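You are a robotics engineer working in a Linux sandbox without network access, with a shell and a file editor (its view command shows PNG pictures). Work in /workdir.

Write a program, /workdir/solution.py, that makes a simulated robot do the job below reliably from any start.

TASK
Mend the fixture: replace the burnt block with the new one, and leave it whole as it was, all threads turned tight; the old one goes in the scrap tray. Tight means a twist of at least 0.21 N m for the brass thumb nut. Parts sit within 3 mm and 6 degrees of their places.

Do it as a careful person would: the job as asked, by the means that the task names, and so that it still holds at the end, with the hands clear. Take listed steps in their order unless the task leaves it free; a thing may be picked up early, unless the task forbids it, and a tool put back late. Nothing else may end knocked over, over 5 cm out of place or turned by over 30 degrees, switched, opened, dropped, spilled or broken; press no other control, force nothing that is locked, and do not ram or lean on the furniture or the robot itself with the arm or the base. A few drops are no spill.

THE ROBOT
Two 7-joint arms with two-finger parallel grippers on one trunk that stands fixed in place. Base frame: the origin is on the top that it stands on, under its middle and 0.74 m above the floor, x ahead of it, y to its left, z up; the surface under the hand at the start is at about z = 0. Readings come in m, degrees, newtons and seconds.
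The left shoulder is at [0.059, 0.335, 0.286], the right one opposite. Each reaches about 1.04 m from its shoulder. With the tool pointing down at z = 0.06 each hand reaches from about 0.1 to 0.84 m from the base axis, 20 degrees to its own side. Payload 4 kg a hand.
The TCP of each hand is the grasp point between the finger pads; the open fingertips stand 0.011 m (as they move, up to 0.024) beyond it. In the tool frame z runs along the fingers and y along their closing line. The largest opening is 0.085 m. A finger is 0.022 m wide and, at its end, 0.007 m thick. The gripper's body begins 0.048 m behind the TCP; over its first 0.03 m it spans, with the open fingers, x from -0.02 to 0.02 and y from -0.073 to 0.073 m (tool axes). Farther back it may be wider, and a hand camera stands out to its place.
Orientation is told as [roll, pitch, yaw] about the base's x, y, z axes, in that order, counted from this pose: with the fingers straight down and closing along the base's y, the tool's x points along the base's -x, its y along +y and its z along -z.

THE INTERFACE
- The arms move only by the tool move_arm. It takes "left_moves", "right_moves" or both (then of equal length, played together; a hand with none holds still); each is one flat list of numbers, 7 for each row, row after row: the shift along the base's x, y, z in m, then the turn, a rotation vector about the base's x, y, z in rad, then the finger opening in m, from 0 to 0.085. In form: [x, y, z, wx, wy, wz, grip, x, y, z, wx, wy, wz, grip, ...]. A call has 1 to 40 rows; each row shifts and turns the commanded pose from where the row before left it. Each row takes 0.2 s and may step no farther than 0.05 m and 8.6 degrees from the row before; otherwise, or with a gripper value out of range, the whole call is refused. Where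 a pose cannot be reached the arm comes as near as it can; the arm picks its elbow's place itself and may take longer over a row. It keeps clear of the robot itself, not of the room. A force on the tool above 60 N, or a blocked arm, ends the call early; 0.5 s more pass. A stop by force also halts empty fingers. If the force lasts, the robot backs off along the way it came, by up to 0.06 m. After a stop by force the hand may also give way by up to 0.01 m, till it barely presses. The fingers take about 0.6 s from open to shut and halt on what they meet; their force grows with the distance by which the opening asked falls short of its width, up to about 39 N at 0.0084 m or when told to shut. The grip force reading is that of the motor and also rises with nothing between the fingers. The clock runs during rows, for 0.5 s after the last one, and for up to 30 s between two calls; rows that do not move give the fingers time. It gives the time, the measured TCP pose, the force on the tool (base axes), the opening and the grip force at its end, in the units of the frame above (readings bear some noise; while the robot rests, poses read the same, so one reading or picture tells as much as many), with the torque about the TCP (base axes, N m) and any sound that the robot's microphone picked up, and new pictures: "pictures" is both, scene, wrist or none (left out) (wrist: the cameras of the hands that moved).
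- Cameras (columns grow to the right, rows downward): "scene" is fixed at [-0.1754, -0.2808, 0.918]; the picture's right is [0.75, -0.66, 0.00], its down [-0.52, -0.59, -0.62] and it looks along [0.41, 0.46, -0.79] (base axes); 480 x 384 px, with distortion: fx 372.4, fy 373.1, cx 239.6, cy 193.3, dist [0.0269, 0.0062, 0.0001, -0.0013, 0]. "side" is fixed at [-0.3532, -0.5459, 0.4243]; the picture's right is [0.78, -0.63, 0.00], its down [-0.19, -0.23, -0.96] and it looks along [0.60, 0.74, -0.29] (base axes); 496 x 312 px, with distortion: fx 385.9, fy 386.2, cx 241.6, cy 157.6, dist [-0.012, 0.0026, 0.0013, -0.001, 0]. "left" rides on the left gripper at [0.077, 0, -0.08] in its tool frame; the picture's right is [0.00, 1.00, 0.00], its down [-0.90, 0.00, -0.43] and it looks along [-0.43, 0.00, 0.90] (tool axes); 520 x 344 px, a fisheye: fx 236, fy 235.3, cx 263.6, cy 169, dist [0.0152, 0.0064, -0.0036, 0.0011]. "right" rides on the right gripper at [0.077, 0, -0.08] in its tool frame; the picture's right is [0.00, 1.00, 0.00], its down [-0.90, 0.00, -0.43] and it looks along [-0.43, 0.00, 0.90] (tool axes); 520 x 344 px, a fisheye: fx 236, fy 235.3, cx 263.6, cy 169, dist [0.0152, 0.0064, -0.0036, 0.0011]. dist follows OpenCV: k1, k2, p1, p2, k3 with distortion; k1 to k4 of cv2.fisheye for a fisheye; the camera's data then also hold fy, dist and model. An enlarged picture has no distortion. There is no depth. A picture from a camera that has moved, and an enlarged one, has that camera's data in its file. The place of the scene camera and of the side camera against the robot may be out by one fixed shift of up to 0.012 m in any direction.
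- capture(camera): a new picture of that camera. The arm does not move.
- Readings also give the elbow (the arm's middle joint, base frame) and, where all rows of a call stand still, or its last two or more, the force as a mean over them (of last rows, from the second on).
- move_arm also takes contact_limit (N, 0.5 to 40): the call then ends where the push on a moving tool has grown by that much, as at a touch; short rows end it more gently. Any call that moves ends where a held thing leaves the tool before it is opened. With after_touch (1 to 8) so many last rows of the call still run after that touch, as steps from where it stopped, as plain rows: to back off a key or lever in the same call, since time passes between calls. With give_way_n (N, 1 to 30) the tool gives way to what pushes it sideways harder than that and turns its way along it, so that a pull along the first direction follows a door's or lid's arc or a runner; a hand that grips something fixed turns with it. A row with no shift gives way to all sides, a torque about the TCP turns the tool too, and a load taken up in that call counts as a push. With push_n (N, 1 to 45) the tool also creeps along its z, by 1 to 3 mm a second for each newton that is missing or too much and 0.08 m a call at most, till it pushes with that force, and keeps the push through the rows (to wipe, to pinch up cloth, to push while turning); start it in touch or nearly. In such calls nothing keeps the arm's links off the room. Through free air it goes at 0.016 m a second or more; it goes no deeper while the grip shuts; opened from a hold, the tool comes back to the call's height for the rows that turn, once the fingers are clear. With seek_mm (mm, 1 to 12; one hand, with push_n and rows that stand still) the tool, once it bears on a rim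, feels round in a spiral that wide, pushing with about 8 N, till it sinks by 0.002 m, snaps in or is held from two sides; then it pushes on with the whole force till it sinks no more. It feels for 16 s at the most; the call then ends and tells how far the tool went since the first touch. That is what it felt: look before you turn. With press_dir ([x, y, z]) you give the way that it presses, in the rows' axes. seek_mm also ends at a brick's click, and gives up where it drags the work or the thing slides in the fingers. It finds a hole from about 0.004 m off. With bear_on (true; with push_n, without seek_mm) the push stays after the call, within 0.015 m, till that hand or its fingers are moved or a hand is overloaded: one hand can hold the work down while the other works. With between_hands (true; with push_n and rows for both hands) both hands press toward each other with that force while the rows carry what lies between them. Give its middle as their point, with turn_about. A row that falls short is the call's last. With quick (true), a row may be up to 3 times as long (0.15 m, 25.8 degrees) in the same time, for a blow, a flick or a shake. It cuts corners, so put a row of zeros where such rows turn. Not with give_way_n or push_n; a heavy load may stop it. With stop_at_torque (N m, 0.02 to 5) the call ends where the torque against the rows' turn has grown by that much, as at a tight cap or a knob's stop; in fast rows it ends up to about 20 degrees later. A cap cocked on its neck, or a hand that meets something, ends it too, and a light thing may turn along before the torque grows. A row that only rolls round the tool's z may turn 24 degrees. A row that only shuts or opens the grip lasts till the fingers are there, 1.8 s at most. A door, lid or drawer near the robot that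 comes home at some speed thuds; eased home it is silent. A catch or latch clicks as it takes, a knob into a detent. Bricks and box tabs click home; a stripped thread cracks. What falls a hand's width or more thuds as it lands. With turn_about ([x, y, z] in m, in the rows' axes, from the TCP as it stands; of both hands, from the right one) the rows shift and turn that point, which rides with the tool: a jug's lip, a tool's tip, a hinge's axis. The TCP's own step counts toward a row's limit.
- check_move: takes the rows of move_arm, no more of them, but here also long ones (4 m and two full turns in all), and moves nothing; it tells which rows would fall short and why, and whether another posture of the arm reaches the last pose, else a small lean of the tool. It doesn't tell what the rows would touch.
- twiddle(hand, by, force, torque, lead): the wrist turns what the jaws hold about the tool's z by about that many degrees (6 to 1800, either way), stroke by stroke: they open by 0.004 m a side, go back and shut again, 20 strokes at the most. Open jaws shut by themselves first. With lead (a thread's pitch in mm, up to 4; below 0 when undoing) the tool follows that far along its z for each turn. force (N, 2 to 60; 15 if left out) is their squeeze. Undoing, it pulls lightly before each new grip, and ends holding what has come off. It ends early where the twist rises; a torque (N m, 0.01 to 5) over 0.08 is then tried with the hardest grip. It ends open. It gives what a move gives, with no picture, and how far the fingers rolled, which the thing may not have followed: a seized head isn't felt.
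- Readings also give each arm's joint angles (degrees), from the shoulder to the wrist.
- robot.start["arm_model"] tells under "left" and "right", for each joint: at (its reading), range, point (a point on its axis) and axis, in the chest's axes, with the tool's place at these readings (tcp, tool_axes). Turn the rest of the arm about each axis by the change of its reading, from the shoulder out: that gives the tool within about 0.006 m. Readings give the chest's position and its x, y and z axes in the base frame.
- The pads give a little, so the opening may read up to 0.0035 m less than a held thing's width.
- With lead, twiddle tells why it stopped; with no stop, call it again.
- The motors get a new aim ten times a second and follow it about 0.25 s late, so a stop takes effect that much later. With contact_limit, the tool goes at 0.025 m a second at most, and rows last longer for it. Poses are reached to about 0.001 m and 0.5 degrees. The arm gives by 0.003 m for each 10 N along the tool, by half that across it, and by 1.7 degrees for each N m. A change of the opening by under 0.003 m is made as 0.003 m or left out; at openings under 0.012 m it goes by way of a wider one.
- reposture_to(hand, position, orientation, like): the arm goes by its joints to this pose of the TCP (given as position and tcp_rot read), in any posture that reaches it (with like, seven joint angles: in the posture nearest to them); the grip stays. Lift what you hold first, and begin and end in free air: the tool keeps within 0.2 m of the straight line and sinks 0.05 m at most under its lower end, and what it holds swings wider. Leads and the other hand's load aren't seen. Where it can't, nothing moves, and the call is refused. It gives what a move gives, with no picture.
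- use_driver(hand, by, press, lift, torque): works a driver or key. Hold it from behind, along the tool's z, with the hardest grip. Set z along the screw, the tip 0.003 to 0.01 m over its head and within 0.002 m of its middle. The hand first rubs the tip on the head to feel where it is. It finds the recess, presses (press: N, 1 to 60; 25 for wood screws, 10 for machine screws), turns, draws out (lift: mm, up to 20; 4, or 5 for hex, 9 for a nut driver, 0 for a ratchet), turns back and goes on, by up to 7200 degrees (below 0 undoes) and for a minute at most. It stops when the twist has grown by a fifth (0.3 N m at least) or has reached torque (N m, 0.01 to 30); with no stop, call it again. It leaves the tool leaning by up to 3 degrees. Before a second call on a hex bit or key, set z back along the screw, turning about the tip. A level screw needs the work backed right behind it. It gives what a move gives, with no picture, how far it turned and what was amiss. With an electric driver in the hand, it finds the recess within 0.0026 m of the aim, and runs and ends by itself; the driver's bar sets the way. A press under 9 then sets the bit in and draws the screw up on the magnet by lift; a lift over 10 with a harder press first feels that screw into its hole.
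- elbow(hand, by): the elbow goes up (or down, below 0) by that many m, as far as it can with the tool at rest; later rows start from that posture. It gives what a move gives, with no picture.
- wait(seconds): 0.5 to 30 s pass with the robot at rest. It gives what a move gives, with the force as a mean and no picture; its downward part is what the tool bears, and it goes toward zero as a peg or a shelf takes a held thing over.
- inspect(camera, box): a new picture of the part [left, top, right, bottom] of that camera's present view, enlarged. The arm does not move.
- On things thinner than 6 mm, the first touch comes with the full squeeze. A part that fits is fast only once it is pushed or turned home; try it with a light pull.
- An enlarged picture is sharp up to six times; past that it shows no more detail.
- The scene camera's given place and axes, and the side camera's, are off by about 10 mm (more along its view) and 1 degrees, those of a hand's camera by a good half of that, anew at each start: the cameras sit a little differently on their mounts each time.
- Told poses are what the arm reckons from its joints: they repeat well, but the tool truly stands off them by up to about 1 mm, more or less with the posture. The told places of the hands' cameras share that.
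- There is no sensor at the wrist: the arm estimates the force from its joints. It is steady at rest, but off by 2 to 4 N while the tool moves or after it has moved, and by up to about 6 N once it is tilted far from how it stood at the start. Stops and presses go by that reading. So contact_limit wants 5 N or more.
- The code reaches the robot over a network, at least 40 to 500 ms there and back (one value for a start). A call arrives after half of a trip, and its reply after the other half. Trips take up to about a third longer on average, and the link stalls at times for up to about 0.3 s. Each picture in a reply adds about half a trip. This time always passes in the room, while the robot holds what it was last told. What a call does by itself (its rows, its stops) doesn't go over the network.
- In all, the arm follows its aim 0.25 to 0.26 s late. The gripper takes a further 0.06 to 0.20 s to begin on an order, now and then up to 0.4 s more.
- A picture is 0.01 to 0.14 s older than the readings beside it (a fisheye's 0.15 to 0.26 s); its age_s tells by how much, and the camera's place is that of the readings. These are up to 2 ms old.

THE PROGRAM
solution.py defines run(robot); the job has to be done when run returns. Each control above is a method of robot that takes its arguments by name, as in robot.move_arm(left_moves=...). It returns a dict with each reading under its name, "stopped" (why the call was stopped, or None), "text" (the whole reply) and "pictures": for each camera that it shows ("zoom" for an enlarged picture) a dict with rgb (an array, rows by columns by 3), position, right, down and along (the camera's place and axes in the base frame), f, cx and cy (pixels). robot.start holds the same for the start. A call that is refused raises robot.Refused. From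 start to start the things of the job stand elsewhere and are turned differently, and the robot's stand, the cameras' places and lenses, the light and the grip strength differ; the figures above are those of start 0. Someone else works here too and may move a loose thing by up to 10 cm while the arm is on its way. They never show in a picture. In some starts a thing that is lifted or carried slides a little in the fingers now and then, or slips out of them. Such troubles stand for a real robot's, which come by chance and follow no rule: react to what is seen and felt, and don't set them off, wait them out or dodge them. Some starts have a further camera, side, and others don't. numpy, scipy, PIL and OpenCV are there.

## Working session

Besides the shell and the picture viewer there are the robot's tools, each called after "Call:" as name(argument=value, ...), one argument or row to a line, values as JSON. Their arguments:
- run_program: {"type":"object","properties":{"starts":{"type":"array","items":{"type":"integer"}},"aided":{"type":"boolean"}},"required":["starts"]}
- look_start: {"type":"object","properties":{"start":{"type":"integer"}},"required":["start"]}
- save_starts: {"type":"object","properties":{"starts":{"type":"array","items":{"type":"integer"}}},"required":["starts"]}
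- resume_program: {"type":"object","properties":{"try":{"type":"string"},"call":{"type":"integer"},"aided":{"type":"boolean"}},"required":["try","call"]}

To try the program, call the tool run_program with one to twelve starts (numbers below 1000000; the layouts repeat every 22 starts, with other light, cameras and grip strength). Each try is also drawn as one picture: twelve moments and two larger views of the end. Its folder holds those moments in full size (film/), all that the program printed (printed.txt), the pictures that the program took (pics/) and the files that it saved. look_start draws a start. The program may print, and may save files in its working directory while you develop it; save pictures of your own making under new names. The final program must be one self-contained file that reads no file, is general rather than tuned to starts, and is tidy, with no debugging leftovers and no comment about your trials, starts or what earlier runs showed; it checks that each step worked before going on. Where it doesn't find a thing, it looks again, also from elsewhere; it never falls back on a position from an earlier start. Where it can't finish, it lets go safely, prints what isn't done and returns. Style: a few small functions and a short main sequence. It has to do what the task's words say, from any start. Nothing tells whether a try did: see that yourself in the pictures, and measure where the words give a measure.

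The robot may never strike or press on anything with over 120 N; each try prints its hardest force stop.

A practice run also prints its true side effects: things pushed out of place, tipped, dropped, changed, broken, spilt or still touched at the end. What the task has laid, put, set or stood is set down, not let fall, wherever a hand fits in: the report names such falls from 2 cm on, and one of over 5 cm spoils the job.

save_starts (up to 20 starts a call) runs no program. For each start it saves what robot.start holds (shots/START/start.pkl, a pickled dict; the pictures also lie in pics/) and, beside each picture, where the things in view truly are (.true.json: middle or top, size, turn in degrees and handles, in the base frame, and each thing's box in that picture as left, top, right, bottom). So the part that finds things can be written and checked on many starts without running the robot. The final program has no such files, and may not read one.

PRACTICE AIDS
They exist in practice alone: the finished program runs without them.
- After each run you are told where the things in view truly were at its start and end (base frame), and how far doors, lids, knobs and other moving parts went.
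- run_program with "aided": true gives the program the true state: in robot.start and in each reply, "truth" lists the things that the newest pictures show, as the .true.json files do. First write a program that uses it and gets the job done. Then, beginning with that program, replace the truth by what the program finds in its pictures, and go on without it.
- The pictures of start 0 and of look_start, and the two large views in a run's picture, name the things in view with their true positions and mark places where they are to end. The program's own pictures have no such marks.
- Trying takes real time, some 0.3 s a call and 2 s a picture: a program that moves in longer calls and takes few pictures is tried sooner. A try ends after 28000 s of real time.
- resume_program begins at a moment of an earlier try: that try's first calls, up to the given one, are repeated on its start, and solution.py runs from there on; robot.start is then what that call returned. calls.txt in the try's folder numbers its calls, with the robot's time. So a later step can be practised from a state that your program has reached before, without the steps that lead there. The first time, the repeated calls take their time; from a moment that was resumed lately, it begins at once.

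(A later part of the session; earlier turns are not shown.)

```bash
cd /workdir/dev; cat p4.py
```

```text
class Job:
    """The things of the job and the steps that handle them."""

    def __init__(self, robot):
        self.robot, self.bench, self.arm, self.main, self.shunned, self.decoy = robot, Bench(), None, None, [], 9
        self.arms = [Arm(robot, side) for side in ('left', 'right')]
        self.tray = Part('scrap tray', 'orange', (0.16, 0.12, 0.03), 0.015)
        self.base = Part('fixture base', 'orange', (0.216, 0.116, 0), 0.052)
        self.new, self.burnt = (Part(name, colour, (0.072, 0.04, 0.024), 0.012, [(0.018, 0, 180), (0.036, 0, 90)], shift(z=0.012), 0.003, 0.008)
                                for name, colour in (('new block', 'yellow'), ('burnt block', 'black')))
        self.plate = Part('nest plate', 'blue', (0.18, 0.052, 0.008), 0.004, [], shift(z=0.029), 0.0025, 0.064)
        self.bar = Part('press bar', 'silver', (0.1795, 0.0355, 0), 0.026, [(0.02, 49, 0), (0.02, -49, 0)], shift(z=0.073), 0.019, 0.026)
        self.spacers = [Part('spacer', 'black', (0.02, 0.02, 0.03), 0.015, [(0.01, 0, 90)], shift(x, z=0.048), 0.009, 0.056) for x in POSTS]
        self.nuts = [Part('thumb nut', 'yellow', (0.028, 0.028, 0.0106), 0.0107, [(0.0053, 0, 180), (0.013, 0, -90), (0.013, 0, 90)],
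                          shift(x, z=0.0907), 0.008, 0.009, boss=0.0072) for x in POSTS]
        self.posts = [Part('post', 'silver', (0.008, 0.008, 0), 0, seat=shift(x, z=0.089)) for x in POSTS]
        self.riders = [self.burnt, self.plate, self.bar, *self.spacers, *self.nuts, *self.posts]
        for part in self.riders:
            part.on, part.local = self.base, shift(z=-THREAD * (part in self.nuts)) @ part.seat

    # Finding things

    def survey(self):
        """Maps the bench from above, finds the things and chooses the arm for the fixture."""
        views, bench = [], self.bench
        for arm in self.arms:
            arm.draw_in()
            view = arm.look()
            ahead = grid(np.linspace(0, 0.3, 30), np.linspace(-0.25, 0.25, 50) - 0.15 * arm.sense, [0])
            arm.bench_colour = np.nanmedian(view.sample(view.rgb, view.project(ahead)[None])[0], axis=0)
            views.append(View(view.picture, arm))
            bench.note_bare(views[-1])
        for arm in self.arms:
            arm.park()
        for part, riders in ((self.tray, []), (self.base, self.riders), (self.new, [])):
            bench.parts += [part, *riders]
            score, at = best(bench.search([view], part, part.lies[0]) for view in views)
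            part.note(shift(*at[:2, 3], yaw=pose_of(at)[5]) @ part.lies[0])
        bench.note_strangers([view.camera[:3, 3] for view in views])
        ease = lambda arm, *parts: min(0.2, *(arm.posture(part.frame @ part.turns @ part.holds[0])[1].max() for part in parts))
        self.main = max(self.arms, key=lambda arm: 10 * ease(arm, self.burnt, *self.spacers) + (ease(arm, self.new) > 0) / 2
                        + min(len(self.served(bench.spots(self.plate), self.plate, arm)) / 40, 1))

    def calibrate(self):
        """Looks at the fixture from several sides to learn how the camera sits on the hand."""
        arm, base, views = self.main, self.base, []
        for x, z, wrist in ((0, 0.19, 0), (0, 0.19, 2.1), (POSTS[0], 0.16, 1), (POSTS[1], 0.16, -1), (0, 0.19, -2.1)):
            self.travel(arm, self.upright(arm, base.frame @ shift(x, z=z), wrist), OPEN)
            views.append(arm.look(base.points()))
            base.note(base.fit(views[-1:], base.frame, reach=0.02)[1])
        start, values = base.frame, np.zeros(9)
        edges = [(view, np.eye(4), view.edges(base, base.fit([view], start, (0, 1, 2, 5), 0.014)[1], 0.001)) for view in views]
        for reach in (0.003, 0.0015, 0):
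            def residue(values):
                at, mount = start @ shift(*values[6:8], yaw=values[8]), frame(values[:6])
                return np.concatenate([edge[3] * view.misfit(edge, at @ seat, view.told @ mount) for view, seat, edge in edges] + [0.003 * values])

            values = optimize.least_squares(residue, values, loss='cauchy', f_scale=0.0003, x_scale=0.01, gtol=1e-14).x
            arm.mount = frame(values[:6])
            base.note(start @ shift(*values[6:8], yaw=values[8]))
            views = [View(view.picture, arm) for view in views]
            edges = [(view, inv(base.frame) @ part.frame, view.edges(part, part.frame, reach))
                     for view in views for part in [base, self.bar, *self.nuts]]

    def locate(self, part, enough=0.55):
        """Looks whether a thing is still in its place, and notes that place more exactly."""
        part = self.base if part.on is self.base else part
        seen, at = part.refit([self.arm.look(part.points())], part.frame)
        if seen < enough:
            part.lost = 1
            raise Trouble(f'the {part.name} is not where it was')
        if seen > 0.4:
            part.note(at, part.on)

    def support(self, part, at):
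        """The base if the part is seated in that frame, the tray if it lies in there, else None."""
        if part in (self.tray, self.base):
            return None
        x, y, z = (inv(self.base.frame @ part.seat) @ at)[:3, 3]
        if np.hypot(x, y) < 0.003 and -0.003 - THREAD * (part in self.nuts) < z < 0.003 and lean(at @ part.turns).min() < 0.1:
            return self.base
        return self.tray if (abs(placed(inv(self.tray.frame) @ at, part.corners)) < [0.082, 0.062, 0.07]).all() else None

    def look_round(self, at, points=None):
        """Pictures of that place from three sides."""
        views, arm = [], self.arm
        for wrist in np.array([-2, 0, 2]) * np.sign(-arm.joints[6] or 1) + np.random.uniform(-0.4, 0.4):
            self.travel(arm, self.upright(arm, shift(*at[:2, 3], 0.2), wrist, 0.03 if points is not None else 0.08), OPEN)
            views.append(arm.look(points))
        return views

    def find(self, part):
        """Looks for a lost thing, first widely, then closely, and notes how it lies. Each new try looks from elsewhere."""
        bench, tries = self.bench, part.lost - 1
        part.lost += 1
        views = self.look_round(shift(*RANDOM.uniform(-0.05, 0.05, 2) * min(tries, 3)) @ part.frame)
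        where = (bench.distance(part.frame[:2, 3]) < 0.2 + 0.1 * tries) & (bench.distance(self.decoy) > 0.025)
        seats = [self.base.frame @ part.seat] if part.seat is not None else []
        at = best(bench.search(views, part, lie, where) for lie in part.lies)[1]
        at = best([(0.5, at), *(part.fit(views, seat, (0, 1, 2, 5)) for seat in seats)])[1]
        views, where = self.look_round(at, placed(at, part.corners * 1.3)), bench.distance(at[:2, 3]) < 0.03 + norm(part.corners[0])
        found = [part.refit(views, bench.search(views, part, lie, where)[1], tries=6) for lie in part.lies]
        found += [part.fit(views, seat, (0, 1, 2, 5)) for seat in seats]
        seen, level = best([(found[0][0] + 0.05, found[0][1]), *found])
        leaning = best(part.refit(views, start, range(6), 30 // len(found)) for _, start in found) if seen < 0.75 else (0, None)
        seen, frame_found = best([(seen, level), (leaning[0] - 0.12, leaning[1])])
        self.decoy = at[:2, 3] if seen < 0.35 else 9
        if seen < 0.35:
            raise Trouble(f'the {part.name} is not to be seen')
        part.note(frame_found, self.support(part, frame_found))

    # Planning and moving

    def cost(self, arm, hands, points, tilt=1):
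        """How awkward these frames of the hand are; infinite where it would touch something or fall short."""
        ease, points = np.minimum(arm.posture(hands)[1], arm.posture(shift(z=HOVER) @ hands)[1]), placed(hands, points)
        failed = sum((apart(hands, other) < 0.03) & (abs(hands - other).max((-1, -2)) < 0.2) for other in self.shunned)
        cost = lean(hands) + 0.5 * (0.35 - ease).clip(0) + 0.3 * failed + 2 * self.bench.wary[self.bench.cells(points)].mean(-1) ** 0.5
        return np.where((ease > 0) & (lean(hands) < tilt) & (self.bench.room(points) > 0), cost, np.inf)

    def upright(self, arm, at, wrist, leeway=0.0):
        """A pose there, or with some leeway nearby, with the fingers down and the last joint near that angle."""
        self.bench.update()
        around = np.vstack([[0, 0, 0], circle(leeway, 0, 8), circle(2 * leeway, 0, 8), circle(4 * leeway, 0, 8)])
        hands = shift(*(at[:3, 3] + around).T[..., None], yaw=np.arange(0, 6.28, 0.1)).reshape(-1, 4, 4)
        cost = self.cost(arm, hands, hand_points(0.05, 0.028)).clip(0, 99) + abs(arm.posture(hands)[0][:, 6] - wrist)
        return arm.pose_for(hands[np.argmin(cost + 15 * apart(hands @ shift(-leeway / 2), at))])

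    def served(self, spots, part, arm):
        """Those of the spots where this arm takes the part from straight above."""
        self.bench.update()
        holds = part.lies[0] @ part.turns[:16] @ part.holds[0]
        spots = spots[arm.posture(spots[:, None] @ holds)[1].max(1) > 0.1][:6000 // len(holds)]
        return spots[self.cost(arm, spots[:, None] @ holds, hand_points(part.gap, part.width)).min(1) < 0.6]

    def spots(self, part, lie, helpers=()):
        """Frames for the part on the bench, if possible where the main arm and the helpers take it easily."""
        spots = self.bench.spots(part)
        for arm in (self.main, *helpers):
            served = self.served(spots, part, arm)
            spots = served if len(served) else spots
        return (spots[:1600 // len(part.turns), None] @ part.turns @ lie).reshape(-1, 4, 4)

    def keep_room(self):
        """Keeps spots free for the long parts, and one where a block can go from one grip to the next."""
        for part, helpers in ((self.plate, []), (self.bar, []), (self.new, self.arms)):
            self.bench.kept += [(part.width, placed(spot, part.corners)) for spot in self.spots(part, part.lies[0], helpers)[:1]]

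    def plan(self, part, goals, on=None):
        """The arm, hold and goal that move the part with the least tilt and travel; None if there are none."""
        self.bench.update(part)
        held, fixture = part.on in self.arms, self.base in (on, part.on)
        points, tilt, found = hand_points(part.gap, part.width), 0.6 if fixture else 0.95, [(-np.inf, None)]
        turns, holds = (part.turns[:1], inv(part.local)[None]) if held else (part.turns, part.holds)
        for arm in [part.on] if held else [self.main] if fixture else self.arms:
            starts = part.frame @ turns[:, None] @ holds
            wrist = arm.posture(starts)[0][..., 6]
            first = 0 * wrist if held else self.cost(arm, starts, points, tilt) + part.hold_costs + 0.01 * abs(wrist - arm.joints[6])
            hold = np.flatnonzero(first.min(0) < np.inf)
            turn, ends = first.argmin(0)[hold], goals[:, None] @ holds[hold]
            joints, ease = arm.posture(ends)
            rough = first[turn, hold] + 0.02 * abs(joints[..., 6] - wrist[turn, hold]) + apart(goals, part.frame)[:, None]
            likely = (ease > 0) & (lean(ends) < tilt) & (placed(ends, points[:12])[..., 2].min(-1) > 0)
            order = np.argsort(np.where(likely, rough + lean(ends), np.inf), axis=None)[:min(likely.sum(), 16000)]
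            total = rough.flat[order] + self.cost(arm, ends.reshape(-1, 4, 4)[order], points, tilt) + 0.6 * (arm is not self.arm)
            if len(total):
                goal, i = divmod(order[total.argmin()], len(hold))
                found.append((-total.min(), (arm, turns[turn[i]] @ holds[hold[i]], goals[goal] @ inv(turns[turn[i]]))))
        return best(found)[1]

    def travel(self, arm, goal, gap=None):
        """Takes the hand to the goal, or as far above it as is clear, by the lowest and shortest of some arcs."""
        if arm is not self.arm:
            self.retire()
            arm.reposture(arm.home)
            arm.reposture(arm.door(frame(goal)))
            self.arm = arm
        arm.gap, share = gap or arm.gap, np.linspace(0, 1, 100)[:, None]
        self.bench.update()
        load = [placed(part.local, part.solid) for part in self.bench.parts if part.on is arm]
        points = np.vstack([hand_points(arm.gap, arm.gap) * [0.94, 0.94, 1], *load])
        bows = grid([0, 0.04, -0.05, 0.09, 0.15, 0.22], [0, 0.07, -0.07], [0, 0.06, 0.12, 0.2], [0], [0], [0])
        line, bulge = arm.aim + share * (goal - arm.aim), np.sin(np.pi * share) ** 0.7
        paths = np.vstack([line + bulge * (bows[:, None] - line * [0, 0, 0, straighten, straighten, 0]) for straighten in (0, 1)])
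        for _ in range(2):
            z = paths[..., 2] + (0.018 - self.bench.room(placed(frame(paths), points))).clip(0)
            paths[..., 2] = np.minimum(np.maximum.accumulate(z, 1), np.maximum.accumulate(z[:, ::-1], 1)[:, ::-1])
        lengths, ease = norm(np.diff(paths[..., :3], axis=1), axis=2).sum(1), arm.posture(frame(paths))[1].min(1)
        near = self.bench.wary[self.bench.cells(placed(frame(paths), points))].mean((1, 2))
        way = np.argmin(lengths + 2 * z.max(1) + (0.3 - ease).clip(0) + 9 * (ease < 0) + 5 * near + 99 * (z.max(1) > 0.5))
        if ease[way] < -0.25 or z[way].max() > 0.5:
            raise Trouble('there is no clear way')
        count = int(max(lengths[way] / 0.028, abs(np.diff(paths[way, :, 3:], axis=0)).sum() / 0.135)) + 1
        path = paths[way, np.linspace(0, 99, count + 1).round().astype(int)]
        path[:, 2] = ndimage.maximum_filter1d(path[:, 2], 3)
        if not arm.move(path[0], *path, path[-1]):
            raise Trouble('the arm was stopped on its way')

    def retire(self):
        if self.arm:
            self.travel(self.arm, self.arm.door(self.arm.frame))
            self.arm.reposture(self.arm.home)
            self.arm.park()
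        self.arm = None

    # Handling things

    def lower(self, arm, pose):
        if not (arm.move(pose, contact_limit=12) and arm.settle(pose)):
            raise Trouble('the fingers met something')

    def pick(self, arm, part, hold):
        """Takes the part in that hold and lifts it clear of its place."""
        hand = part.frame @ hold
        above = part.points()[:, 2].max() + 0.012 - placed(hand, hand_points(part.gap, part.gap))[:, 2].min()
        back = np.r_[[0, 0, 1] - hand[2, 1] * hand[:3, 1], 0, 0, 0] / (1 - hand[2, 1] ** 2)
        self.travel(arm, raised(arm.pose_for(hand) + above * back, max(HOVER - above, 0)), part.gap)
        self.locate(part)
        arm.settle(arm.pose_for(part.frame @ hold) + above * back)
        if part.on is not self.base:
            self.locate(part, 0.3)
        pose = arm.pose_for(part.frame @ hold)
        self.lower(arm, pose)
        arm.grip(part.width - 0.009)
        self.bench.update(part)
        lift = 0.012 - min(self.bench.room(placed(part.frame, part.solid)), 0)
        before, part.on, part.local = (part.on, part.local), arm, inv(hold)
        if not arm.holds(part):
            raise Trouble(f'the fingers missed the {part.name}')
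        if not arm.move(raised(pose, lift), contact_limit=18):
            if arm.holds(part):
                arm.move(pose, contact_limit=12)
                part.on, part.local, part.lost = *before, 1
            raise Trouble(f'the {part.name} did not come away')

    def sink(self, arm, part, down, entry):
        """Lowers the held part till it rests, feeling for the way in where it catches; True if it got down."""
        for _ in range(3):
            if not arm.holds(part) or arm.move(down, down, contact_limit=10, step=0.003):
                break
            if not entry or not arm.holds(part) or arm.pose[2] < down[2] + 0.003:
                break
            arm.read(self.robot.move_arm(**{arm.side + '_moves': [0.0] * 6 + [arm.gap]}, push_n=8, seek_mm=4, press_dir=[0, 0, -1]), new_aim=True)
            down[:2] = arm.pose[:2]
        return arm.holds(part) and arm.pose[2] < down[2] + 0.014

    def put(self, arm, part, goal, on):
        """Sets the held part down in the goal frame: on the base, in the tray or on the bench, and looks if it rests so."""
        entry, seat = part.entry * (on is self.base), inv(on.frame) @ goal if on else goal
        self.travel(arm, raised(arm.pose_for(goal @ inv(part.local)), entry + (0.06 if on is self.tray else 0.02)))
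        if on:
            self.locate(on, 0 if part is self.plate else 0.35)  # The plate hides the base.
        seen, at = part.fit([arm.look(part.points())], part.frame, [2])
        if seen > 0.55 and at[2, 3] < part.frame[2, 3] - 0.002:
            part.note(at, arm)
        goal = on.frame @ seat if on else goal
        down = arm.pose_for(goal @ inv(part.local))
        arm.settle(raised(down, entry + 0.012))
        if not self.sink(arm, part, down, entry):
            self.base.lost = int(entry > 0)
            raise Trouble(f'the {part.name} did not go down')
        part.note(goal, on)
        arm.grip(part.gap)
        arm.move(*[raised(arm.aim, HOVER)] * 2)
        seen, at = part.refit([arm.look(part.points())], goal)
        if seen < 0.45 or (on and self.support(part, at) is not on):
            part.lost = 1
            raise Trouble(f'the {part.name} does not rest where it was put')
        part.note(goal if entry else at, on)

    def bring(self, part, goals=None, on=None):
        """Brings the part into one of the goal frames on a thing, or else to a free spot. Where that takes a new
        grip or a turn over first, it only lays the part down for that and returns False."""
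        held = part.on in self.arms
        for thing in (self.base, on, part):
            if thing and thing.lost and not held:
                self.find(thing)
        if on and part.on is on:
            return True
        plan = not (on and held) and self.plan(part, on.frame @ goals if on else self.spots(part, part.lies[0]), on)
        arm, hold, goal = (plan or self.plan(part, self.spots(part, part.lies[0], self.arms))
                           or self.plan(part, self.spots(part, part.lies[-1])) or [None] * 3)
        if not arm:
            part.lost = int(not held)
            raise Trouble(f'there is no way to move the {part.name}')
        if not held:
            self.shunned.append(part.frame @ hold)
            self.pick(arm, part, hold)
        self.shunned[-1:] = [goal @ hold]
        self.put(arm, part, goal, on if plan else None)
        self.shunned.pop()
        return bool(plan)

    def stage(self, part):
        """Leaves the new block where the main arm takes it easily, or brings it to such a place."""
        return len(self.served((part.frame @ inv(part.lies[0]))[None], part, self.main)) or self.bring(part)

    def recover(self, part):
        """Gets the hand clear after a step that went wrong."""
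        arm = self.arm
        if part.on is arm and not arm.holds(part):
            part.on, part.local, part.lost = None, shift(*arm.pose[:2]) @ part.lies[0], 1
        if part.on is not arm:
            arm.grip(max(part.gap, arm.gap))
        up = np.r_[arm.aim[:2], max(arm.aim[2], min(arm.aim[2] + 0.07, 0.22)), arm.aim[3:]]
        away = up[:2] - FEET[norm(FEET - up[:2], axis=1).argmin()]
        arm.move(up, up) or arm.move(up + np.r_[0.2 * away, 0, 0, 0, 0])

    def insist(self, step, part, *where):
        """Repeats a step, getting clear after each mishap, till it is done."""
        self.shunned, reason = [], f'the {part.name} could not be moved'
        for _ in range(12):
            try:
                if step(part, *where):
                    return
            except (Trouble, self.robot.Refused) as trouble:
                reason = trouble
                self.recover(part)
        raise Trouble(reason)

    # Threads

    def sweep(self, nut):
        """The hand's poses at both ends of the longest clear stroke round a nut, the undoing way."""
        middle = self.upright(self.main, nut.frame @ nut.holds[0], 0)
        poses = middle + np.linspace(-2.4, 2.4, 49)[:, None] * [0, 0, 0, 0, 0, 1]
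        poses[:, 5] -= self.main.sense * self.main.posture(frame(middle))[0][6]
        runs = ndimage.label(self.cost(self.main, frame(poses), hand_points(nut.gap, nut.width)) < np.inf)[0]
        return poses[runs == np.bincount(runs, runs > 0).argmax()][[0, -1]]

    def strokes(self, nut, sense, most):
        """Turns a nut off (sense 1) or on (-1) by strokes of the wrist; tells the turns after each, still gripping."""
        arm = self.main
        self.travel(arm, raised(self.sweep(nut).mean(0), HOVER), nut.gap)
        self.locate(nut)
        first, last = self.sweep(nut)[::sense]
        stroke, left = (last - first)[5] / 2 / np.pi, (nut.seat - nut.local)[2, 3]
        rise = lambda turns: np.clip(turns * LEAD, left - THREAD, left)
        arm.settle(raised((first + last) / 2, 0.025))
        self.lower(arm, (first + last) / 2)
        for done in np.arange(0, sense * most, stroke):
            arm.move(raised(first, rise(done)), gap=nut.width + 0.012)
            arm.grip(nut.width - 0.006)
            if not arm.holds(nut):
                nut.lost = 1
                raise Trouble('the fingers missed a thumb nut')
            arm.move(raised(last, rise(done + stroke)))
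            yield abs(done + stroke)
            arm.grip(nut.width + 0.012)
        arm.move(raised((first + last) / 2, rise(done + stroke)))

    def undo(self, nut):
        """Unscrews a nut till it comes away in the hand."""
        for thing in (self.base, nut):
            if thing.lost:
                self.find(thing)
        if nut.on is not self.base:
            return True
        arm, top = self.main, (self.base.frame @ nut.seat @ nut.holds[0])[2, 3]
        for turns in self.strokes(nut, 1, 10):
            if turns > 6.5 and (arm.move(raised(arm.aim, 0.02), contact_limit=10) or arm.pose[2] > top + 0.008):
                nut.on, nut.local = arm, inv(nut.holds[0])
                return True
        raise Trouble('a thumb nut does not come off')

    def twist(self, nut, torque):
        """Turns the nut on by a third of a turn; True if the twist rose to that torque."""
        arm, start = self.main, self.main.aim
        reply = self.robot.twiddle(hand=arm.side, by=120, lead=LEAD * 1000, torque=torque)
        arm.read(reply, new_aim=True)
        lowest = (self.base.frame @ nut.seat @ nut.holds[0])[2, 3] - THREAD
        arm.move(np.r_[start[:2], max(arm.pose[2], lowest), start[3:]], gap=nut.width + 0.012)
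        return 'rose to the torque' in (reply['stopped'] or '')

    def tighten(self, nut):
        """Screws a nut on till the twist is well over the tight one, and looks whether it is down on the bar."""
        if not self.bring(nut, nut.seat @ nut.turns, self.base):
            return False
        for _ in self.strokes(nut, -1, 4.2):
            pass
        tight = any(self.twist(nut, TIGHT) for _ in range(14))
        for torque in [TIGHT, TIGHT, 2 * TIGHT] * tight:
            self.twist(nut, torque)
        arm, nut.local = self.main, shift(z=-THREAD) @ nut.seat
        arm.move(*[raised(arm.aim, HOVER)] * 2, gap=nut.gap)
        seen, at = nut.fit([arm.look(nut.points())], nut.frame, (0, 1))
        if not tight or seen < 0.45 or apart(at, nut.frame) > 0.0025:
            nut.lost = 1
            raise Trouble('a thumb nut is not tight')
        return True

    def let_go(self):
        """Sets down whatever a hand still holds and takes the hands away."""
        arm = self.arm
        if any(part.on is arm for part in self.bench.parts if arm):
            arm.move(np.r_[arm.aim[:2], 0.01, arm.aim[3:]], contact_limit=8)
            arm.grip(OPEN)
            arm.move(*[raised(arm.aim, HOVER)] * 2)


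def tray_places(part):
    """Frames for the part on the tray's floor, well inside its walls."""
    inside = grid([0, -0.015, 0.015, -0.03, 0.03], [0, -0.015, 0.015], np.arange(0, 6.2, np.pi / 6))
    goals = shift(inside[:, 0], inside[:, 1], -0.011, yaw=inside[:, 2]) @ part.lies[0]
    return goals[(np.abs(placed(goals, part.corners)[..., :2]) < [0.06, 0.04]).all((1, 2))]


def run(robot):
    job = Job(robot)
    stack = [job.plate, *job.spacers, job.bar]
    try:
        job.survey()
        job.calibrate()
        job.keep_room()
        job.insist(job.stage, job.new)
        for nut in job.nuts:
            job.insist(job.undo, nut)
            job.insist(job.bring, nut)
        for part in stack[::-1]:
            job.insist(job.bring, part)
        job.insist(job.bring, job.burnt, tray_places(job.burnt), job.tray)
        for part in [job.new, *stack, *job.nuts]:
            job.insist(job.bring, part, part.seat @ part.turns, job.base)
        for nut in job.nuts:
            job.insist(job.tighten, nut)
        job.retire()
    except (Trouble, robot.Refused) as trouble:
        job.let_go()
        print('The fixture is not mended:', trouble)
```

```bash
cd /workdir/dev; cat dbg.py drop.py ld.py mock.py sub.py lg.sh kp.py
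```

```text
# ---- debug wrappers (dev only) ----
import pickle, time, functools
np.set_printoptions(suppress=True, linewidth=200)
_f = open('log.txt', 'w')
def log(*a): print(*a, file=_f, flush=True)
TRUTH, STATE = {}, dict(tag='', part=None, job=None, t=0)
NAMES = {'nest plate': 'blue nest plate', 'spacer': 'black spacer', 'thumb nut': 'brass thumb nut'}
RISE = {'fixture base': 0.019, 'new block': 0.003, 'burnt block': 0.003, 'nest plate': 0.002, 'press bar': -0.013, 'thumb nut': -0.0027}
def note_truth(reply):
    seen = {}
    for t in reply.get('truth', []) or []:
        if 'drawer' not in t['name'] and 'centre' in t: seen.setdefault(t['name'], []).append(t)
    TRUTH.update(seen)
def show(part, at=None):
    at = part.frame if at is None else at
    c = (at @ [0, 0, RISE.get(part.name, 0), 1])[:3]; ts = TRUTH.get(NAMES.get(part.name, part.name), []); out = ''
    if ts:
        t = min(ts, key=lambda t: np.linalg.norm(c - t['centre']))
        out = f"e {((t['centre'] - c) * 1000).round(1)}" + ('' if part.round else f" yaw {(t['yaw'] - np.degrees(pose_of(at)[5]) + 90) % 180 - 90:.1f}") + f" tilt {t.get('tilt')}"
    return f"{part.name} {(c * 1000).round().astype(int)} lean {np.degrees(lean(at)):.0f} {out}"
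class Spy:
    def __init__(s, robot): s.r = robot; s.start = robot.start; s.Refused = robot.Refused
    def __getattr__(s, name):
        def call(**k):
            try: reply = getattr(s.r, name)(**k)
            except s.r.Refused as e: log('REFUSED', name, str(e)[:300]); raise
            note_truth(reply); STATE['n'] = STATE.get('n', 0) + 1
            side = k.get('hand') or ('left' if 'left_moves' in k else 'right' if 'right_moves' in k else None)
            if side:
                get = lambda n: np.array(reply[side + '_' + n]); STATE['t'] = reply['time']
                extra = [l for l in reply['text'].split('\n') if not l.startswith(('left_', 'right_', 'chest', 'time', 'stop')) and 'joints allow' not in l]
                log('  ', side[0], STATE['n'], reply['time'], (get('position') * 1000).round(1), get('tcp_rot'), 'F', get('force'), 'T', get('wrist_torque')[2], 'o', round(float(get('opening')) * 1000, 1), get('gripper_force'),
                    'q', get('joint angles').round().astype(int), *([f'!{name}'] if name == 'twiddle' else ['!seek'] if 'seek_mm' in k else []), (reply['stopped'] or '').split('; the comm')[0].replace('the force on the tool changed by as much as was asked', 'CONTACT'), *[e[:300] for e in extra])
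                if 'left the tool' in (reply['stopped'] or ''): print('DROP', STATE['part'].name, STATE['tag'], get('position'))
            return reply
        return call
def wrap_method(cls, name, before=None, after=None):
    inner = getattr(cls, name)
    @functools.wraps(inner)
    def outer(*a, **k):
        old = STATE['tag']
        if before: before(*a, **k)
        try: out = inner(*a, **k)
        except Trouble as t:
            if not getattr(t, 'told', 0): t.told = 1; log('TROUBLE', t, '|', show(STATE['part']) if STATE['part'] else ''); STATE.setdefault('troubles', []).append(str(t))
            raise
        finally: STATE['tag'] = old
        if after: after(out, *a, **k)
        return out
    setattr(cls, name, outer)
def tagged(name, which=0):
    def before(job, *a, **k):
        STATE['tag'] = name; STATE['job'] = job
        if which is not None: STATE['part'] = a[which]
        if name in ('bring', 'undo', 'tighten', 'find'): log('==', name, a[0].name, STATE['t'])
    return before
def kept(view, arm, points=None):
    part = STATE['part']
    if part is None or not hasattr(view, 'picture'): return
    job = STATE['job']
    with open('kept.pkl', 'ab') as f:
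        pickle.dump(dict(tag=STATE['tag'], name=part.name, at=part.frame, mount=arm.mount, colour=arm.bench_colour, hand=arm.frame, truth=dict(TRUTH), zoom=points is not None, side=arm.side,
                         parts=[(p.name, p.frame, p is part, p.on is job.base) for p in job.bench.parts], fixed=job.bench.fixed.astype(np.float16) if STATE['tag'] == 'find' and points is None else None,
                         picture={k: v for k, v in view.picture.items() if k != 'rgb'}, png=cv2.imencode('.png', view.picture['rgb'])[1]), f)
wrap_method(Arm, 'look', after=kept)
wrap_method(Part, 'fit', after=lambda out, part, views, at, *a, **k: STATE['tag'] not in ('calibrate', 'refit') and log('fit', STATE['tag'], len(views), show(part, out[1]), 'by', ((out[1] - at)[:3, 3] * 1000).round(1), 'seen', round(out[0], 2)))
wrap_method(Part, 'refit', lambda *a, **k: STATE.update(tag='refit'), lambda out, part, views, at, *a, **k: log('refit', STATE['tag'], len(views), *a[1:], show(part, out[1]), 'by', ((out[1] - at)[:3, 3] * 1000).round(1), 'seen', round(out[0], 2)))
wrap_method(Bench, 'search', after=lambda out, bench, views, part, *a: log('search', show(part, out[1]), round(float(out[0]), 2)))
wrap_method(Job, 'survey', tagged('survey', None), lambda out, job: log('main', job.main.side))
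wrap_method(Job, 'calibrate', tagged('calibrate', None), lambda out, job: log('calib', show(job.base), (pose_of(job.main.mount) * 1000).round(1)))
wrap_method(Job, 'keep_room', after=lambda out, job: log('kept', [(w, p.mean(0).round(2)) for w, p in job.bench.kept]))
wrap_method(Job, 'plan', after=lambda out, job, part, goals, on=None: log('plan', len(goals), *([out[0].side, 'from', pose_of(part.frame @ out[1]).round(2), 'to', pose_of(out[2] @ out[1]).round(2)] if out else ['none'])))
wrap_method(Job, 'travel')
for n in ('bring', 'undo', 'tighten', 'locate'): wrap_method(Job, n, tagged(n))
wrap_method(Job, 'find', tagged('find'), lambda out, job, part: log('FOUND', show(part)))
for n in ('pick', 'put'): wrap_method(Job, n, tagged(n, 1))
_run = run
def run(robot):
    try: _run(Spy(robot))
    except Exception as e:
        import traceback; log(traceback.format_exc()); print('CRASH', repr(e)[:150], [(f.name, f.lineno) for f in traceback.extract_tb(e.__traceback__) if f.name != 'outer'][-3:])
    print('t', STATE['t'], 'troubles', [t[:40] for t in STATE.get('troubles', [])][:8])

# ---- forced drops (dev only) ----
CHANCE = dict.fromkeys(['thumb nut', 'spacer', 'nest plate', 'press bar', 'new block', 'burnt block'], 0.6)
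_get = Spy.__getattr__
def _getattr(s, name):
    call = _get(s, name)
    if name != 'move_arm': return call
    def move(**k):
        if not STATE.get('armed') or STATE['tag'] != 'put': return call(**k)
        key = [n for n in k if n.endswith('_moves')][0]; rows = np.reshape(k[key], (-1, 7)); STATE['armed'] = 0
        gap = rows[0, 6]; rows = rows[:int(STATE['rng'].integers(1, len(rows))) + 3].copy(); rows[-3:, 6] = min(gap + 0.022, 0.085)
        call(**{key: rows.ravel().tolist()}); reply = dict(call(**{key: [0.0] * 6 + [gap]})); reply['stopped'] = 'the held thing left the tool'
        log('FORCED', STATE['part'].name, np.round(reply[key[:-5] + 'position'], 3)); STATE['dropped'] = 1
        return reply
    return move
Spy.__getattr__ = _getattr
_insist = Job.insist
def insist(job, step, part, *where):
    if step.__name__ == 'tighten': return
    rng = STATE.setdefault('rng', np.random.default_rng(int(job.robot.start['pictures']['scene']['rgb'].sum()) + SEED))
    STATE.update(armed=step.__name__ == 'bring' and rng.random() < CHANCE[part.name], dropped=0, first=None); n = len(STATE.setdefault('troubles', [])); t = STATE['t']
    try: _insist(job, step, part, *where); out = 'ok'
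    except Trouble as e:
        out = 'FAIL'; job.let_go()
        if part.on in job.arms: part.note(part.frame)
    if STATE['dropped'] or len(STATE['troubles']) > n: log('OUT', out, part.name, 'back' if where else 'off', 'drop' * STATE['dropped'], round(STATE['t'] - t), '|', STATE['first'], '|', [x.replace(part.name, '')[:24] for x in STATE['troubles'][n + STATE['dropped']:]][:5])
    if out == 'FAIL' and where and part.name not in ('thumb nut', 'burnt block'): raise Trouble('stop')
Job.insist = insist
def _first(out, job, part):
    if not STATE.get('first'): STATE['first'] = show(part)[len(part.name):]
wrap_method(Job, 'find', after=_first)
SEED = 0
import sys,types; sys.path.insert(0,'/workdir/dev')
from kp import *
np.set_printoptions(suppress=True, linewidth=200, precision=3)
for f in ('p0','p1','p2','p3','p4'): exec(compile(open(f'/workdir/dev/{f}.py').read(),f,'exec'))
def view(k):
    p=dict(k['picture']); p['rgb']=rgb(k); return View(p,types.SimpleNamespace(mount=k['mount'],bench_colour=k['colour']))
JOBPARTS=None
def parts():
    r=types.SimpleNamespace(start=pickle.load(open('/workdir/shots/0/start.pkl','rb'))); j=Job(r)
    return {p.name:p for p in [j.tray,j.base,j.new,*j.riders]}
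PART=parts()
NAMES = {'nest plate': 'blue nest plate', 'spacer': 'black spacer', 'thumb nut': 'brass thumb nut'}
RISE = {'fixture base': 0.019, 'new block': 0.003, 'burnt block': 0.003, 'nest plate': 0.002, 'press bar': -0.013, 'thumb nut': -0.0027}
def drawn(v,part,at,cls=False):
    im=(np.dstack([v.classes[part.colour].clip(0,1)*255]*3) if cls else v.picture['rgb']).astype(np.uint8).copy(); e=v.edges(part,at,0.001); m=abs(v.misfit(e,at))<0.0007
    for p,c,g in zip(v.project(placed(at,e[0])),e[3],m): cv2.circle(im,tuple(int(x) for x in p),3,(0,255,0) if c>.6 and g else (255,0,0) if c>.6 else (0,128,255),-1)
    return im
import sys,re,time,types; sys.path.insert(0,'/workdir/dev')
from off import *
from multiprocessing import Pool
LOG=[]
os.chdir('/tmp')
for f in ('p0','p1','p2','p3','p4','dbg'): exec(compile(open(f'/workdir/dev/{f}.py').read(),f,'exec'))
def log(*a): LOG.append(' '.join(map(str,a)))
Arm.look=Arm.look.__wrapped__; Part.fit=lambda p,views,at,*a,**k:(1,at)
class Robot:
    class Refused(Exception): pass
    def __init__(s,run,start):
        s.start=pickle.load(open(f'/workdir/shots/{start%22}/start.pkl','rb')); s.st=dict(s.start); s.run=run; s.job=None
    def reply(s,side):
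        arm=[a for a in s.job.arms if a.side==side][0]
        H=frame(np.r_[s.st[side+'_position'],np.radians(s.st[side+'_tcp_rot'])]); q,m=arm.posture(H)
        s.st[side+'_joint angles']=np.degrees(q); s.st['fingers rolled']=0; s.st['text']='chest axes'; return dict(s.st)
    def move_arm(s,**k):
        side='left' if 'left_moves' in k else 'right'; rows=np.reshape(k[side+'_moves'],(-1,7)); assert len(rows)<=40
        assert (norm(rows[:,:3],axis=1)<=0.05).all() and (norm(rows[:,3:6],axis=1)<=0.15).all(), rows
        R=Rotation.from_euler('xyz',s.st[side+'_tcp_rot'],degrees=True)
        for r in rows: R=Rotation.from_rotvec(r[3:6])*R
        s.st[side+'_position']=s.st[side+'_position']+rows[:,:3].sum(0); s.st[side+'_tcp_rot']=R.as_euler('xyz',degrees=True); s.st['time']+=0.2*len(rows)+0.8
        s.st[side+'_opening']=rows[-1,6]+0.008
        return s.reply(side)
    def reposture_to(s,hand,position,orientation,like):
        s.st[hand+'_position']=np.array(position); s.st[hand+'_tcp_rot']=orientation; s.st['time']+=5; return s.reply(hand)
    def twiddle(s,hand,**k): return dict(s.reply(hand),stopped='rose to the torque')
    def capture(s,camera): return {'pictures':{camera:load(pics(s.run,camera)[1 if s.run<'013' else 1])}}
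def one(run):
    start=int(run.split('start')[1]); LOG.clear(); r=Robot(run,start); T=truth(start); t0=time.time(); errs=[]
    init=Job.__init__
    def init2(self,robot): init(self,robot); r.job=self
    def calibrate(self):
        for part,name in ((self.tray,'scrap tray'),(self.base,'fixture base'),(self.new,'new block')):
            t=T[name]; c=t.get('centre',t.get('top')); errs.append(f"{norm(part.frame[:2,3]-c[:2])*1000:.0f}/{(np.degrees(pose_of(part.frame)[5])-t['yaw']+90)%180-90:.0f}")
            part.note(shift(c[0],c[1],yaw=np.radians(t['yaw']))@part.lies[0])
        self.travel(self.main,self.upright(self.main,self.base.frame@shift(z=0.19),0),OPEN)
    look=Arm.look
    Job.__init__=init2; Job.calibrate=calibrate; Job.locate=lambda *a:True
    Arm.look=lambda s,points=None: look(s) if points is None else types.SimpleNamespace(fit=lambda p,at,*a,**k:(at,1))
    import io,contextlib,traceback
    out=io.StringIO()
    with contextlib.redirect_stdout(out):
        try: globals()['run'](r)
        except Exception as e: print(repr(e)[:100],[(f.name,f.lineno) for f in traceback.extract_tb(e.__traceback__)][-3:])
    b=r.job.bench; b.update(); im=np.dstack([np.clip(b.heights/0.15,0,1)*255,b.bare*120,(b.heights>0)*90]).astype(np.uint8)[::-1,::-1][20:260,20:620]; Image.fromarray(im).save(f'/tmp/mock{start:02d}.png')
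    open(f'/tmp/mock{start}.txt','w').write('\n'.join(LOG))
    plans=[l.split() for l in LOG if l.startswith('plan')]
    tilts=[round(np.degrees(max(abs(float(v)) for v in re.findall(r'-?\d+\.\d*',l)[3:5]+re.findall(r'-?\d+\.\d*',l)[9:11]))) if 'from' in l else '-' for l in LOG if l.startswith('plan')]
    return f"{start} {''.join(l[2][0] for l in plans)} {[t for t in tilts if t]} {errs} {[l for l in LOG if l.startswith('main')][0][:7]} {out.getvalue().strip()} cpu {time.time()-t0:.0f}"
if __name__=='__main__':
    runs=[os.path.basename(d) for a in sys.argv[1:] for d in sorted(glob.glob('/workdir/runs/'+a))]
    with Pool(2,maxtasksperchild=1) as p:
        for o in p.imap(one,runs): print(o)
def sub(f,*pairs):
    f='/workdir/dev/'+f; s=open(f).read()
    for a,b in zip(pairs[::2],pairs[1::2]):
        assert s.count(a)==1,(f,s.count(a),a); s=s.replace(a,b)
    open(f,'w').write(s)
def between(f,start,end,new):
    f='/workdir/dev/'+f; s=open(f).read(); a=s.index(start); b=s.index(end,a) if end else len(s)
    open(f,'w').write(s[:a]+new+s[b:])
#!/bin/bash
# lg.sh run [width]: short log
grep -v -E "^   [lr] .*\] $" runs/$1/log.txt | sed 's/ q \[[^]]*\]//; s/  */ /g; s/\[ /[/g; s/stopped in row/row/; s/([a-z]* hand)//' | cut -c1-${2:-170}
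import pickle, sys, glob, numpy as np, cv2
def kept(pat):
    for f in sorted(glob.glob(f'/workdir/runs/{pat}/kept.pkl')):
        with open(f,'rb') as h:
            i=0
            while True:
                try: k=pickle.load(h)
                except EOFError: break
                k['run']=f.split('/')[-2]; k['i']=i; i+=1
                yield k
def rgb(k): return cv2.imdecode(k['png'],1)
def sheet(ims, cols, w, labels=None):
    ims=[cv2.resize(i,(w,int(w*i.shape[0]/i.shape[1])),interpolation=cv2.INTER_AREA) for i in ims]
    h=max(i.shape[0] for i in ims); rows=-(-len(ims)//cols); S=np.zeros((rows*h,cols*w,3),np.uint8)
    for n,i in enumerate(ims):
        S[n//cols*h:n//cols*h+i.shape[0], n%cols*w:(n%cols+1)*w]=i
        if labels: cv2.putText(S,labels[n],(n%cols*w+3,n//cols*h+12),0,.4,(255,0,255),1)
    cv2.imwrite('/workdir/dev/v.png',S[...,::-1])
if __name__=='__main__':
    pat,tag,name,cols,w,n=sys.argv[1:7]
    ks=[k for k in kept(pat) if k['tag'] in tag.split(',') and any(x in k['name'] for x in name.split(','))]
    ks=ks[::max(1,len(ks)//int(n))][:int(n)]
    sheet([rgb(k) for k in ks],int(cols),int(w),[f"{k['run'][9:]} {k['i']} {k['tag']}" for k in ks])
```

```bash
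cd /workdir; ls runs/024_start3 runs/020_start0; cat shots/0/pics/*scene*.true.json | head -c 3000
```

```text
runs/020_start0:
calls.txt
film
film.png
kept.pkl
log.txt
pics
printed.txt
solution.py

runs/024_start3:
calls.txt
film
film.png
kept.pkl
log.txt
pics
printed.txt
solution.py
{"time_s": 0.0, "things": [{"name": "fixture base", "centre": [0.221, 0.25, 0.071], "size": [0.22, 0.12, 0.141], "yaw": -114.0, "tilt": 0, "foot_top_z": [0.0, 0.141], "box": [187, 164, 247, 249]}, {"name": "new block", "centre": [0.059, -0.102, 0.015], "size": [0.072, 0.04, 0.03], "yaw": -37.0, "tilt": 0, "foot_top_z": [0.0, 0.03], "box": [244, 327, 277, 351]}, {"name": "blue nest plate", "centre": [0.22, 0.25, 0.083], "size": [0.18, 0.052, 0.012], "yaw": -114.0, "tilt": 0, "foot_top_z": [0.077, 0.089], "box": [198, 176, 233, 226]}, {"name": "black spacer", "centre": [0.251, 0.319, 0.1], "size": [0.02, 0.02, 0.03], "yaw": -114.0, "tilt": 0, "foot_top_z": [0.085, 0.115]}, {"name": "black spacer", "centre": [0.19, 0.181, 0.1], "size": [0.02, 0.02, 0.03], "yaw": -114.0, "tilt": 0, "foot_top_z": [0.085, 0.115], "box": [219, 215, 226, 221]}, {"name": "press bar", "centre": [0.22, 0.25, 0.112], "size": [0.18, 0.036, 0.026], "yaw": -114.0, "tilt": 0, "foot_top_z": [0.099, 0.125], "box": [200, 166, 231, 217]}, {"name": "brass thumb nut", "centre": [0.251, 0.319, 0.133], "size": [0.028, 0.028, 0.016], "yaw": -114.0, "tilt": 0, "foot_top_z": [0.125, 0.141], "box": [201, 162, 212, 172]}, {"name": "brass thumb nut", "centre": [0.19, 0.181, 0.133], "size": [0.028, 0.028, 0.016], "yaw": -114.0, "tilt": 0, "foot_top_z": [0.125, 0.141], "box": [216, 201, 228, 213]}, {"name": "burnt block", "centre": [0.22, 0.25, 0.067], "size": [0.072, 0.04, 0.03], "yaw": -114.0, "tilt": 0, "foot_top_z": [0.052, 0.082]},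 {"name": "scrap tray", "top": [0.235, -0.16, 0.004], "size": [0.152, 0.112], "yaw": -90.0}, {"name": "bottom left small parts cabinet drawer", "centre": [0.565, 0.095, 0.339], "handles": [[0.482, 0.095, 0.354]], "moves": "slides", "axis": [-1.0, 0.0, 0.0], "now": 0.0, "shut_open": [0.0, 0.125], "box": [344, 102, 356, 124]}, {"name": "bottom second small parts cabinet drawer", "centre": [0.565, -0.002, 0.339], "handles": [[0.482, -0.002, 0.354]], "moves": "slides", "axis": [-1.0, 0.0, 0.0], "now": 0.0, "shut_open": [0.0, 0.125], "box": [354, 106, 372, 139]}, {"name": "third left small parts cabinet drawer", "centre": [0.565, 0.095, 0.412], "handles": [[0.482, 0.095, 0.427]], "moves": "slides", "axis": [-1.0, 0.0, 0.0], "now": 0.0, "shut_open": [0.0, 0.125], "box": [350, 80, 359, 100]}, {"name": "third second small parts cabinet drawer", "centre": [0.565, -0.002, 0.412], "handles": [[0.482, -0.002, 0.427]], "moves": "slides", "axis": [-1.0, 0.0, 0.0], "now": 0.0, "shut_open": [0.0, 0.125]}, {"name": "bottom third small parts cabinet drawer", "centre": [0.565, -0.099, 0.339], "handles": [[0.482, -0.099, 0.354]], "moves": "slides", "axis": [-1.0, 0.0, 0.0], "now": 0.0, "shut_open": [0.0, 0.125]}, {"name": "second left small parts cabinet drawer", "centre": [0.565, 0.095, 0.485], "handles": [[0.482, 0.095, 0.5]], "moves": "slides", "axis": [-1.0, 0.0, 0.0], "now": 0.0, "shut_open": [0.0, 0.125]}]}
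```

View /workdir/start0/pics/000_scene.png

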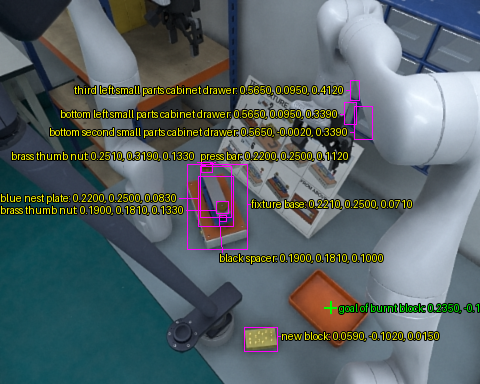

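```bash
cd /workdir; grep -H DROP runs/01[3-9]*/printed.txt runs/020*/printed.txt | cut -c6-120; for r in runs/016_* runs/019_* runs/020_*; do echo -n "$(basename $r):$(grep -c '^== bring' $r/log.txt) "; done; echo; grep -h -B1 -A3 "left the tool" runs/020_start0/log.txt | cut -c1-220 | head -12; grep -h "^OUT" runs/024*/log.txt | cut -c1-190 | head -40
```

```text
016_start0/printed.txt:DROP nest plate 0.124
016_start5/printed.txt:DROP thumb nut 0.167
016_start8/printed.txt:DROP thumb nut 0.059
020_start0/printed.txt:DROP thumb nut put [0.1693 0.1269 0.1355]
020_start14/printed.txt:DROP thumb nut put [ 0.2753 -0.0387  0.1875]
016_start0:7 016_start1:6 016_start10:15 016_start12:16 016_start13:27 016_start2:17 016_start4:14 016_start5:3 016_start7:8 016_start8:12 019_start0:0 019_start10:0 019_start12:0 019_start13:0 019_start14:0 019_start17:0 019_start2:0 019_start4:0 019_start5:0 019_start8:0 020_start0:16 020_start10:17 020_start13:15 020_start14:21 020_start2:15 020_start4:16 
   r 316 780.0 [154.1  89.   38.9] [ -0.1  -0.2 -70.7] F [-1.1  1.1 -0.8] T -0.12 o 28.0 37.8 q [ 70  39 -10 109  12  33  21] 
   r 317 781.9 [169.3 126.9 135.5] [  0.2   0.1 -69.6] F [-0.4  0.3 -1. ] T -0.12 o 19.2 0.1 q [ 67  33 -14  96  10  52  25] stopped in row 6 (right hand): the held thing left the tool
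TROUBLE the arm was stopped on its way | thumb nut [169 127 117] lean 0 e [  -9.4  -18.  -108.7] tilt 0
   r 318 783.0 [169.3 127.3 135.8] [  0.1   0.  -69.6] F [-1.6 -0.4  0.2] T 0.01 o 51.9 0.1 q [ 67  33 -14  96  10  52  25] 
   r 319 784.3 [169.5 127.  206.1] [  0.2   0.  -69.6] F [-1.5  0.6 -0.1] T -0.05 o 51.9 0.0 q [ 66  28 -16  90   8  63  27] 
OUT FAIL new block off  80 | None | ['there is no clear way', 'there is no clear way', 'there is no clear way', 'there is no clear way', 'there is no clear way']
OUT FAIL thumb nut off  31 | None | ['there is no clear way', 'there is no clear way', 'there is no clear way', 'there is no clear way', 'there is no clear way']
OUT FAIL thumb nut off  40 | None | ['there is no clear way', 'there is no clear way', 'there is no clear way', 'there is no clear way', 'there is no clear way']
OUT FAIL thumb nut off  31 | None | ['there is no clear way', 'there is no clear way', 'there is no clear way', 'there is no clear way', 'there is no clear way']
OUT FAIL thumb nut off  40 | None | ['there is no clear way', 'there is no clear way', 'there is no clear way', 'there is no clear way', 'there is no clear way']
OUT FAIL press bar off  38 | None | ['there is no clear way', 'there is no clear way', 'there is no clear way', 'there is no clear way', 'there is no clear way']
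OUT FAIL spacer off  33 | None | ['there is no way to move ', 'there is no clear way', 'there is no clear way', 'there is no clear way', 'there is no clear way']
OUT FAIL spacer off  34 | None | ['there is no way to move ', 'there is no clear way', 'there is no clear way', 'there is no clear way', 'there is no clear way']
OUT FAIL nest plate off  37 | None | ['there is no clear way', 'there is no clear way', 'there is no clear way', 'there is no clear way', 'there is no clear way']
OUT FAIL burnt block back  32 | None | ['there is no way to move ', 'there is no clear way', 'there is no clear way', 'there is no clear way', 'there is no clear way']
OUT FAIL new block back  36 | None | ['there is no clear way', 'there is no clear way', 'there is no clear way', 'there is no clear way', 'there is no clear way']
OUT ok thumb nut off drop 123 |  [ 118 -166    8] lean 0 e [-0.1 -0.5  0. ] tilt 0 | ['the  is not where it was', 'the arm was stopped on i']
OUT FAIL new block off  580 |  [  10 -136   17] lean 5 e [ 1.1  2.2 -2.3] yaw -0.6 tilt 0 | ['the  is not where it was', 'the  is not where it was', 'the  is not where it was', 'there is no 
OUT ok thumb nut off drop 73 |  [291 345   8] lean 0 e [0.4 0.6 0. ] tilt 0 | []
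OUT ok new block off  89 |  [ 64 128  15] lean 0 e [4.2 7.9 0. ] yaw -0.2 tilt 0 | ['the  is not where it was']
OUT ok spacer off drop 112 |  [275 611  15] lean 0 e [-1.  -0.3  0. ] tilt 0 | ['the  is not where it was']
OUT ok spacer off drop 78 |  [296 586  15] lean 0 e [-1.3 -0.4  0. ] tilt 0 | []
OUT FAIL burnt block back drop 452 |  [266 482  15] lean 0 e [-1.2  0.5  0. ] yaw -0.4 tilt 0 | ['the  is not to be seen', 'the  is not to be seen', 'there is no way to move ', 'the  is not 
OUT ok spacer back drop 84 |  [208 589 100] lean 0 e [-0.5 -0.4  0. ] tilt 0 | []
OUT FAIL spacer back drop 371 |  [284 598  10] lean 90 e [-0.8 -0.6 -1. ] tilt 90 | ['the arm was stopped on i', 'there is no way to move ', 'there is no way to move ', 'there is no way to m
OUT FAIL thumb nut off drop 359 |  [ 80 -99  13] lean 90 e [0.2 0.6 0. ] tilt 90 | []
OUT ok press bar off drop 88 |  [ 266 -252   13] lean 0 e [14.4 12.6 -0. ] yaw 0.3 tilt 0 | []
OUT FAIL spacer off drop 201 |  [297  35  10] lean 90 e [ 0.6  0.4 -1. ] tilt 90 | ['there is no way to move ', 'there is no way to move ', 'there is no way to move ', 'there is no way to mo
OUT FAIL spacer off  40 | None | ['there is no clear way', 'there is no clear way', 'there is no clear way', 'there is no clear way', 'there is no clear way']
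OUT FAIL nest plate off  36 | None | ['there is no clear way', 'there is no clear way', 'there is no clear way', 'there is no clear way', 'there is no clear way']
OUT FAIL burnt block back  35 | None | ['there is no way to move ', 'there is no clear way', 'there is no clear way', 'there is no clear way', 'there is no clear way']
OUT FAIL new block back  37 | None | ['there is no clear way', 'there is no clear way', 'there is no clear way', 'there is no clear way', 'there is no clear way']
OUT FAIL spacer off drop 378 | None | ['the  is not to be seen', 'the  is not to be seen', 'the  is not to be seen', 'the  is not to be seen', 'the  is not to be seen']
OUT FAIL nest plate back drop 336 |  [131   5   6] lean 0 e [ 0.4 -0.3  0. ] yaw -0.2 tilt 0 | ['there is no way to move ', 'there is no way to move ', 'there is no way to move ', 'there is 
```

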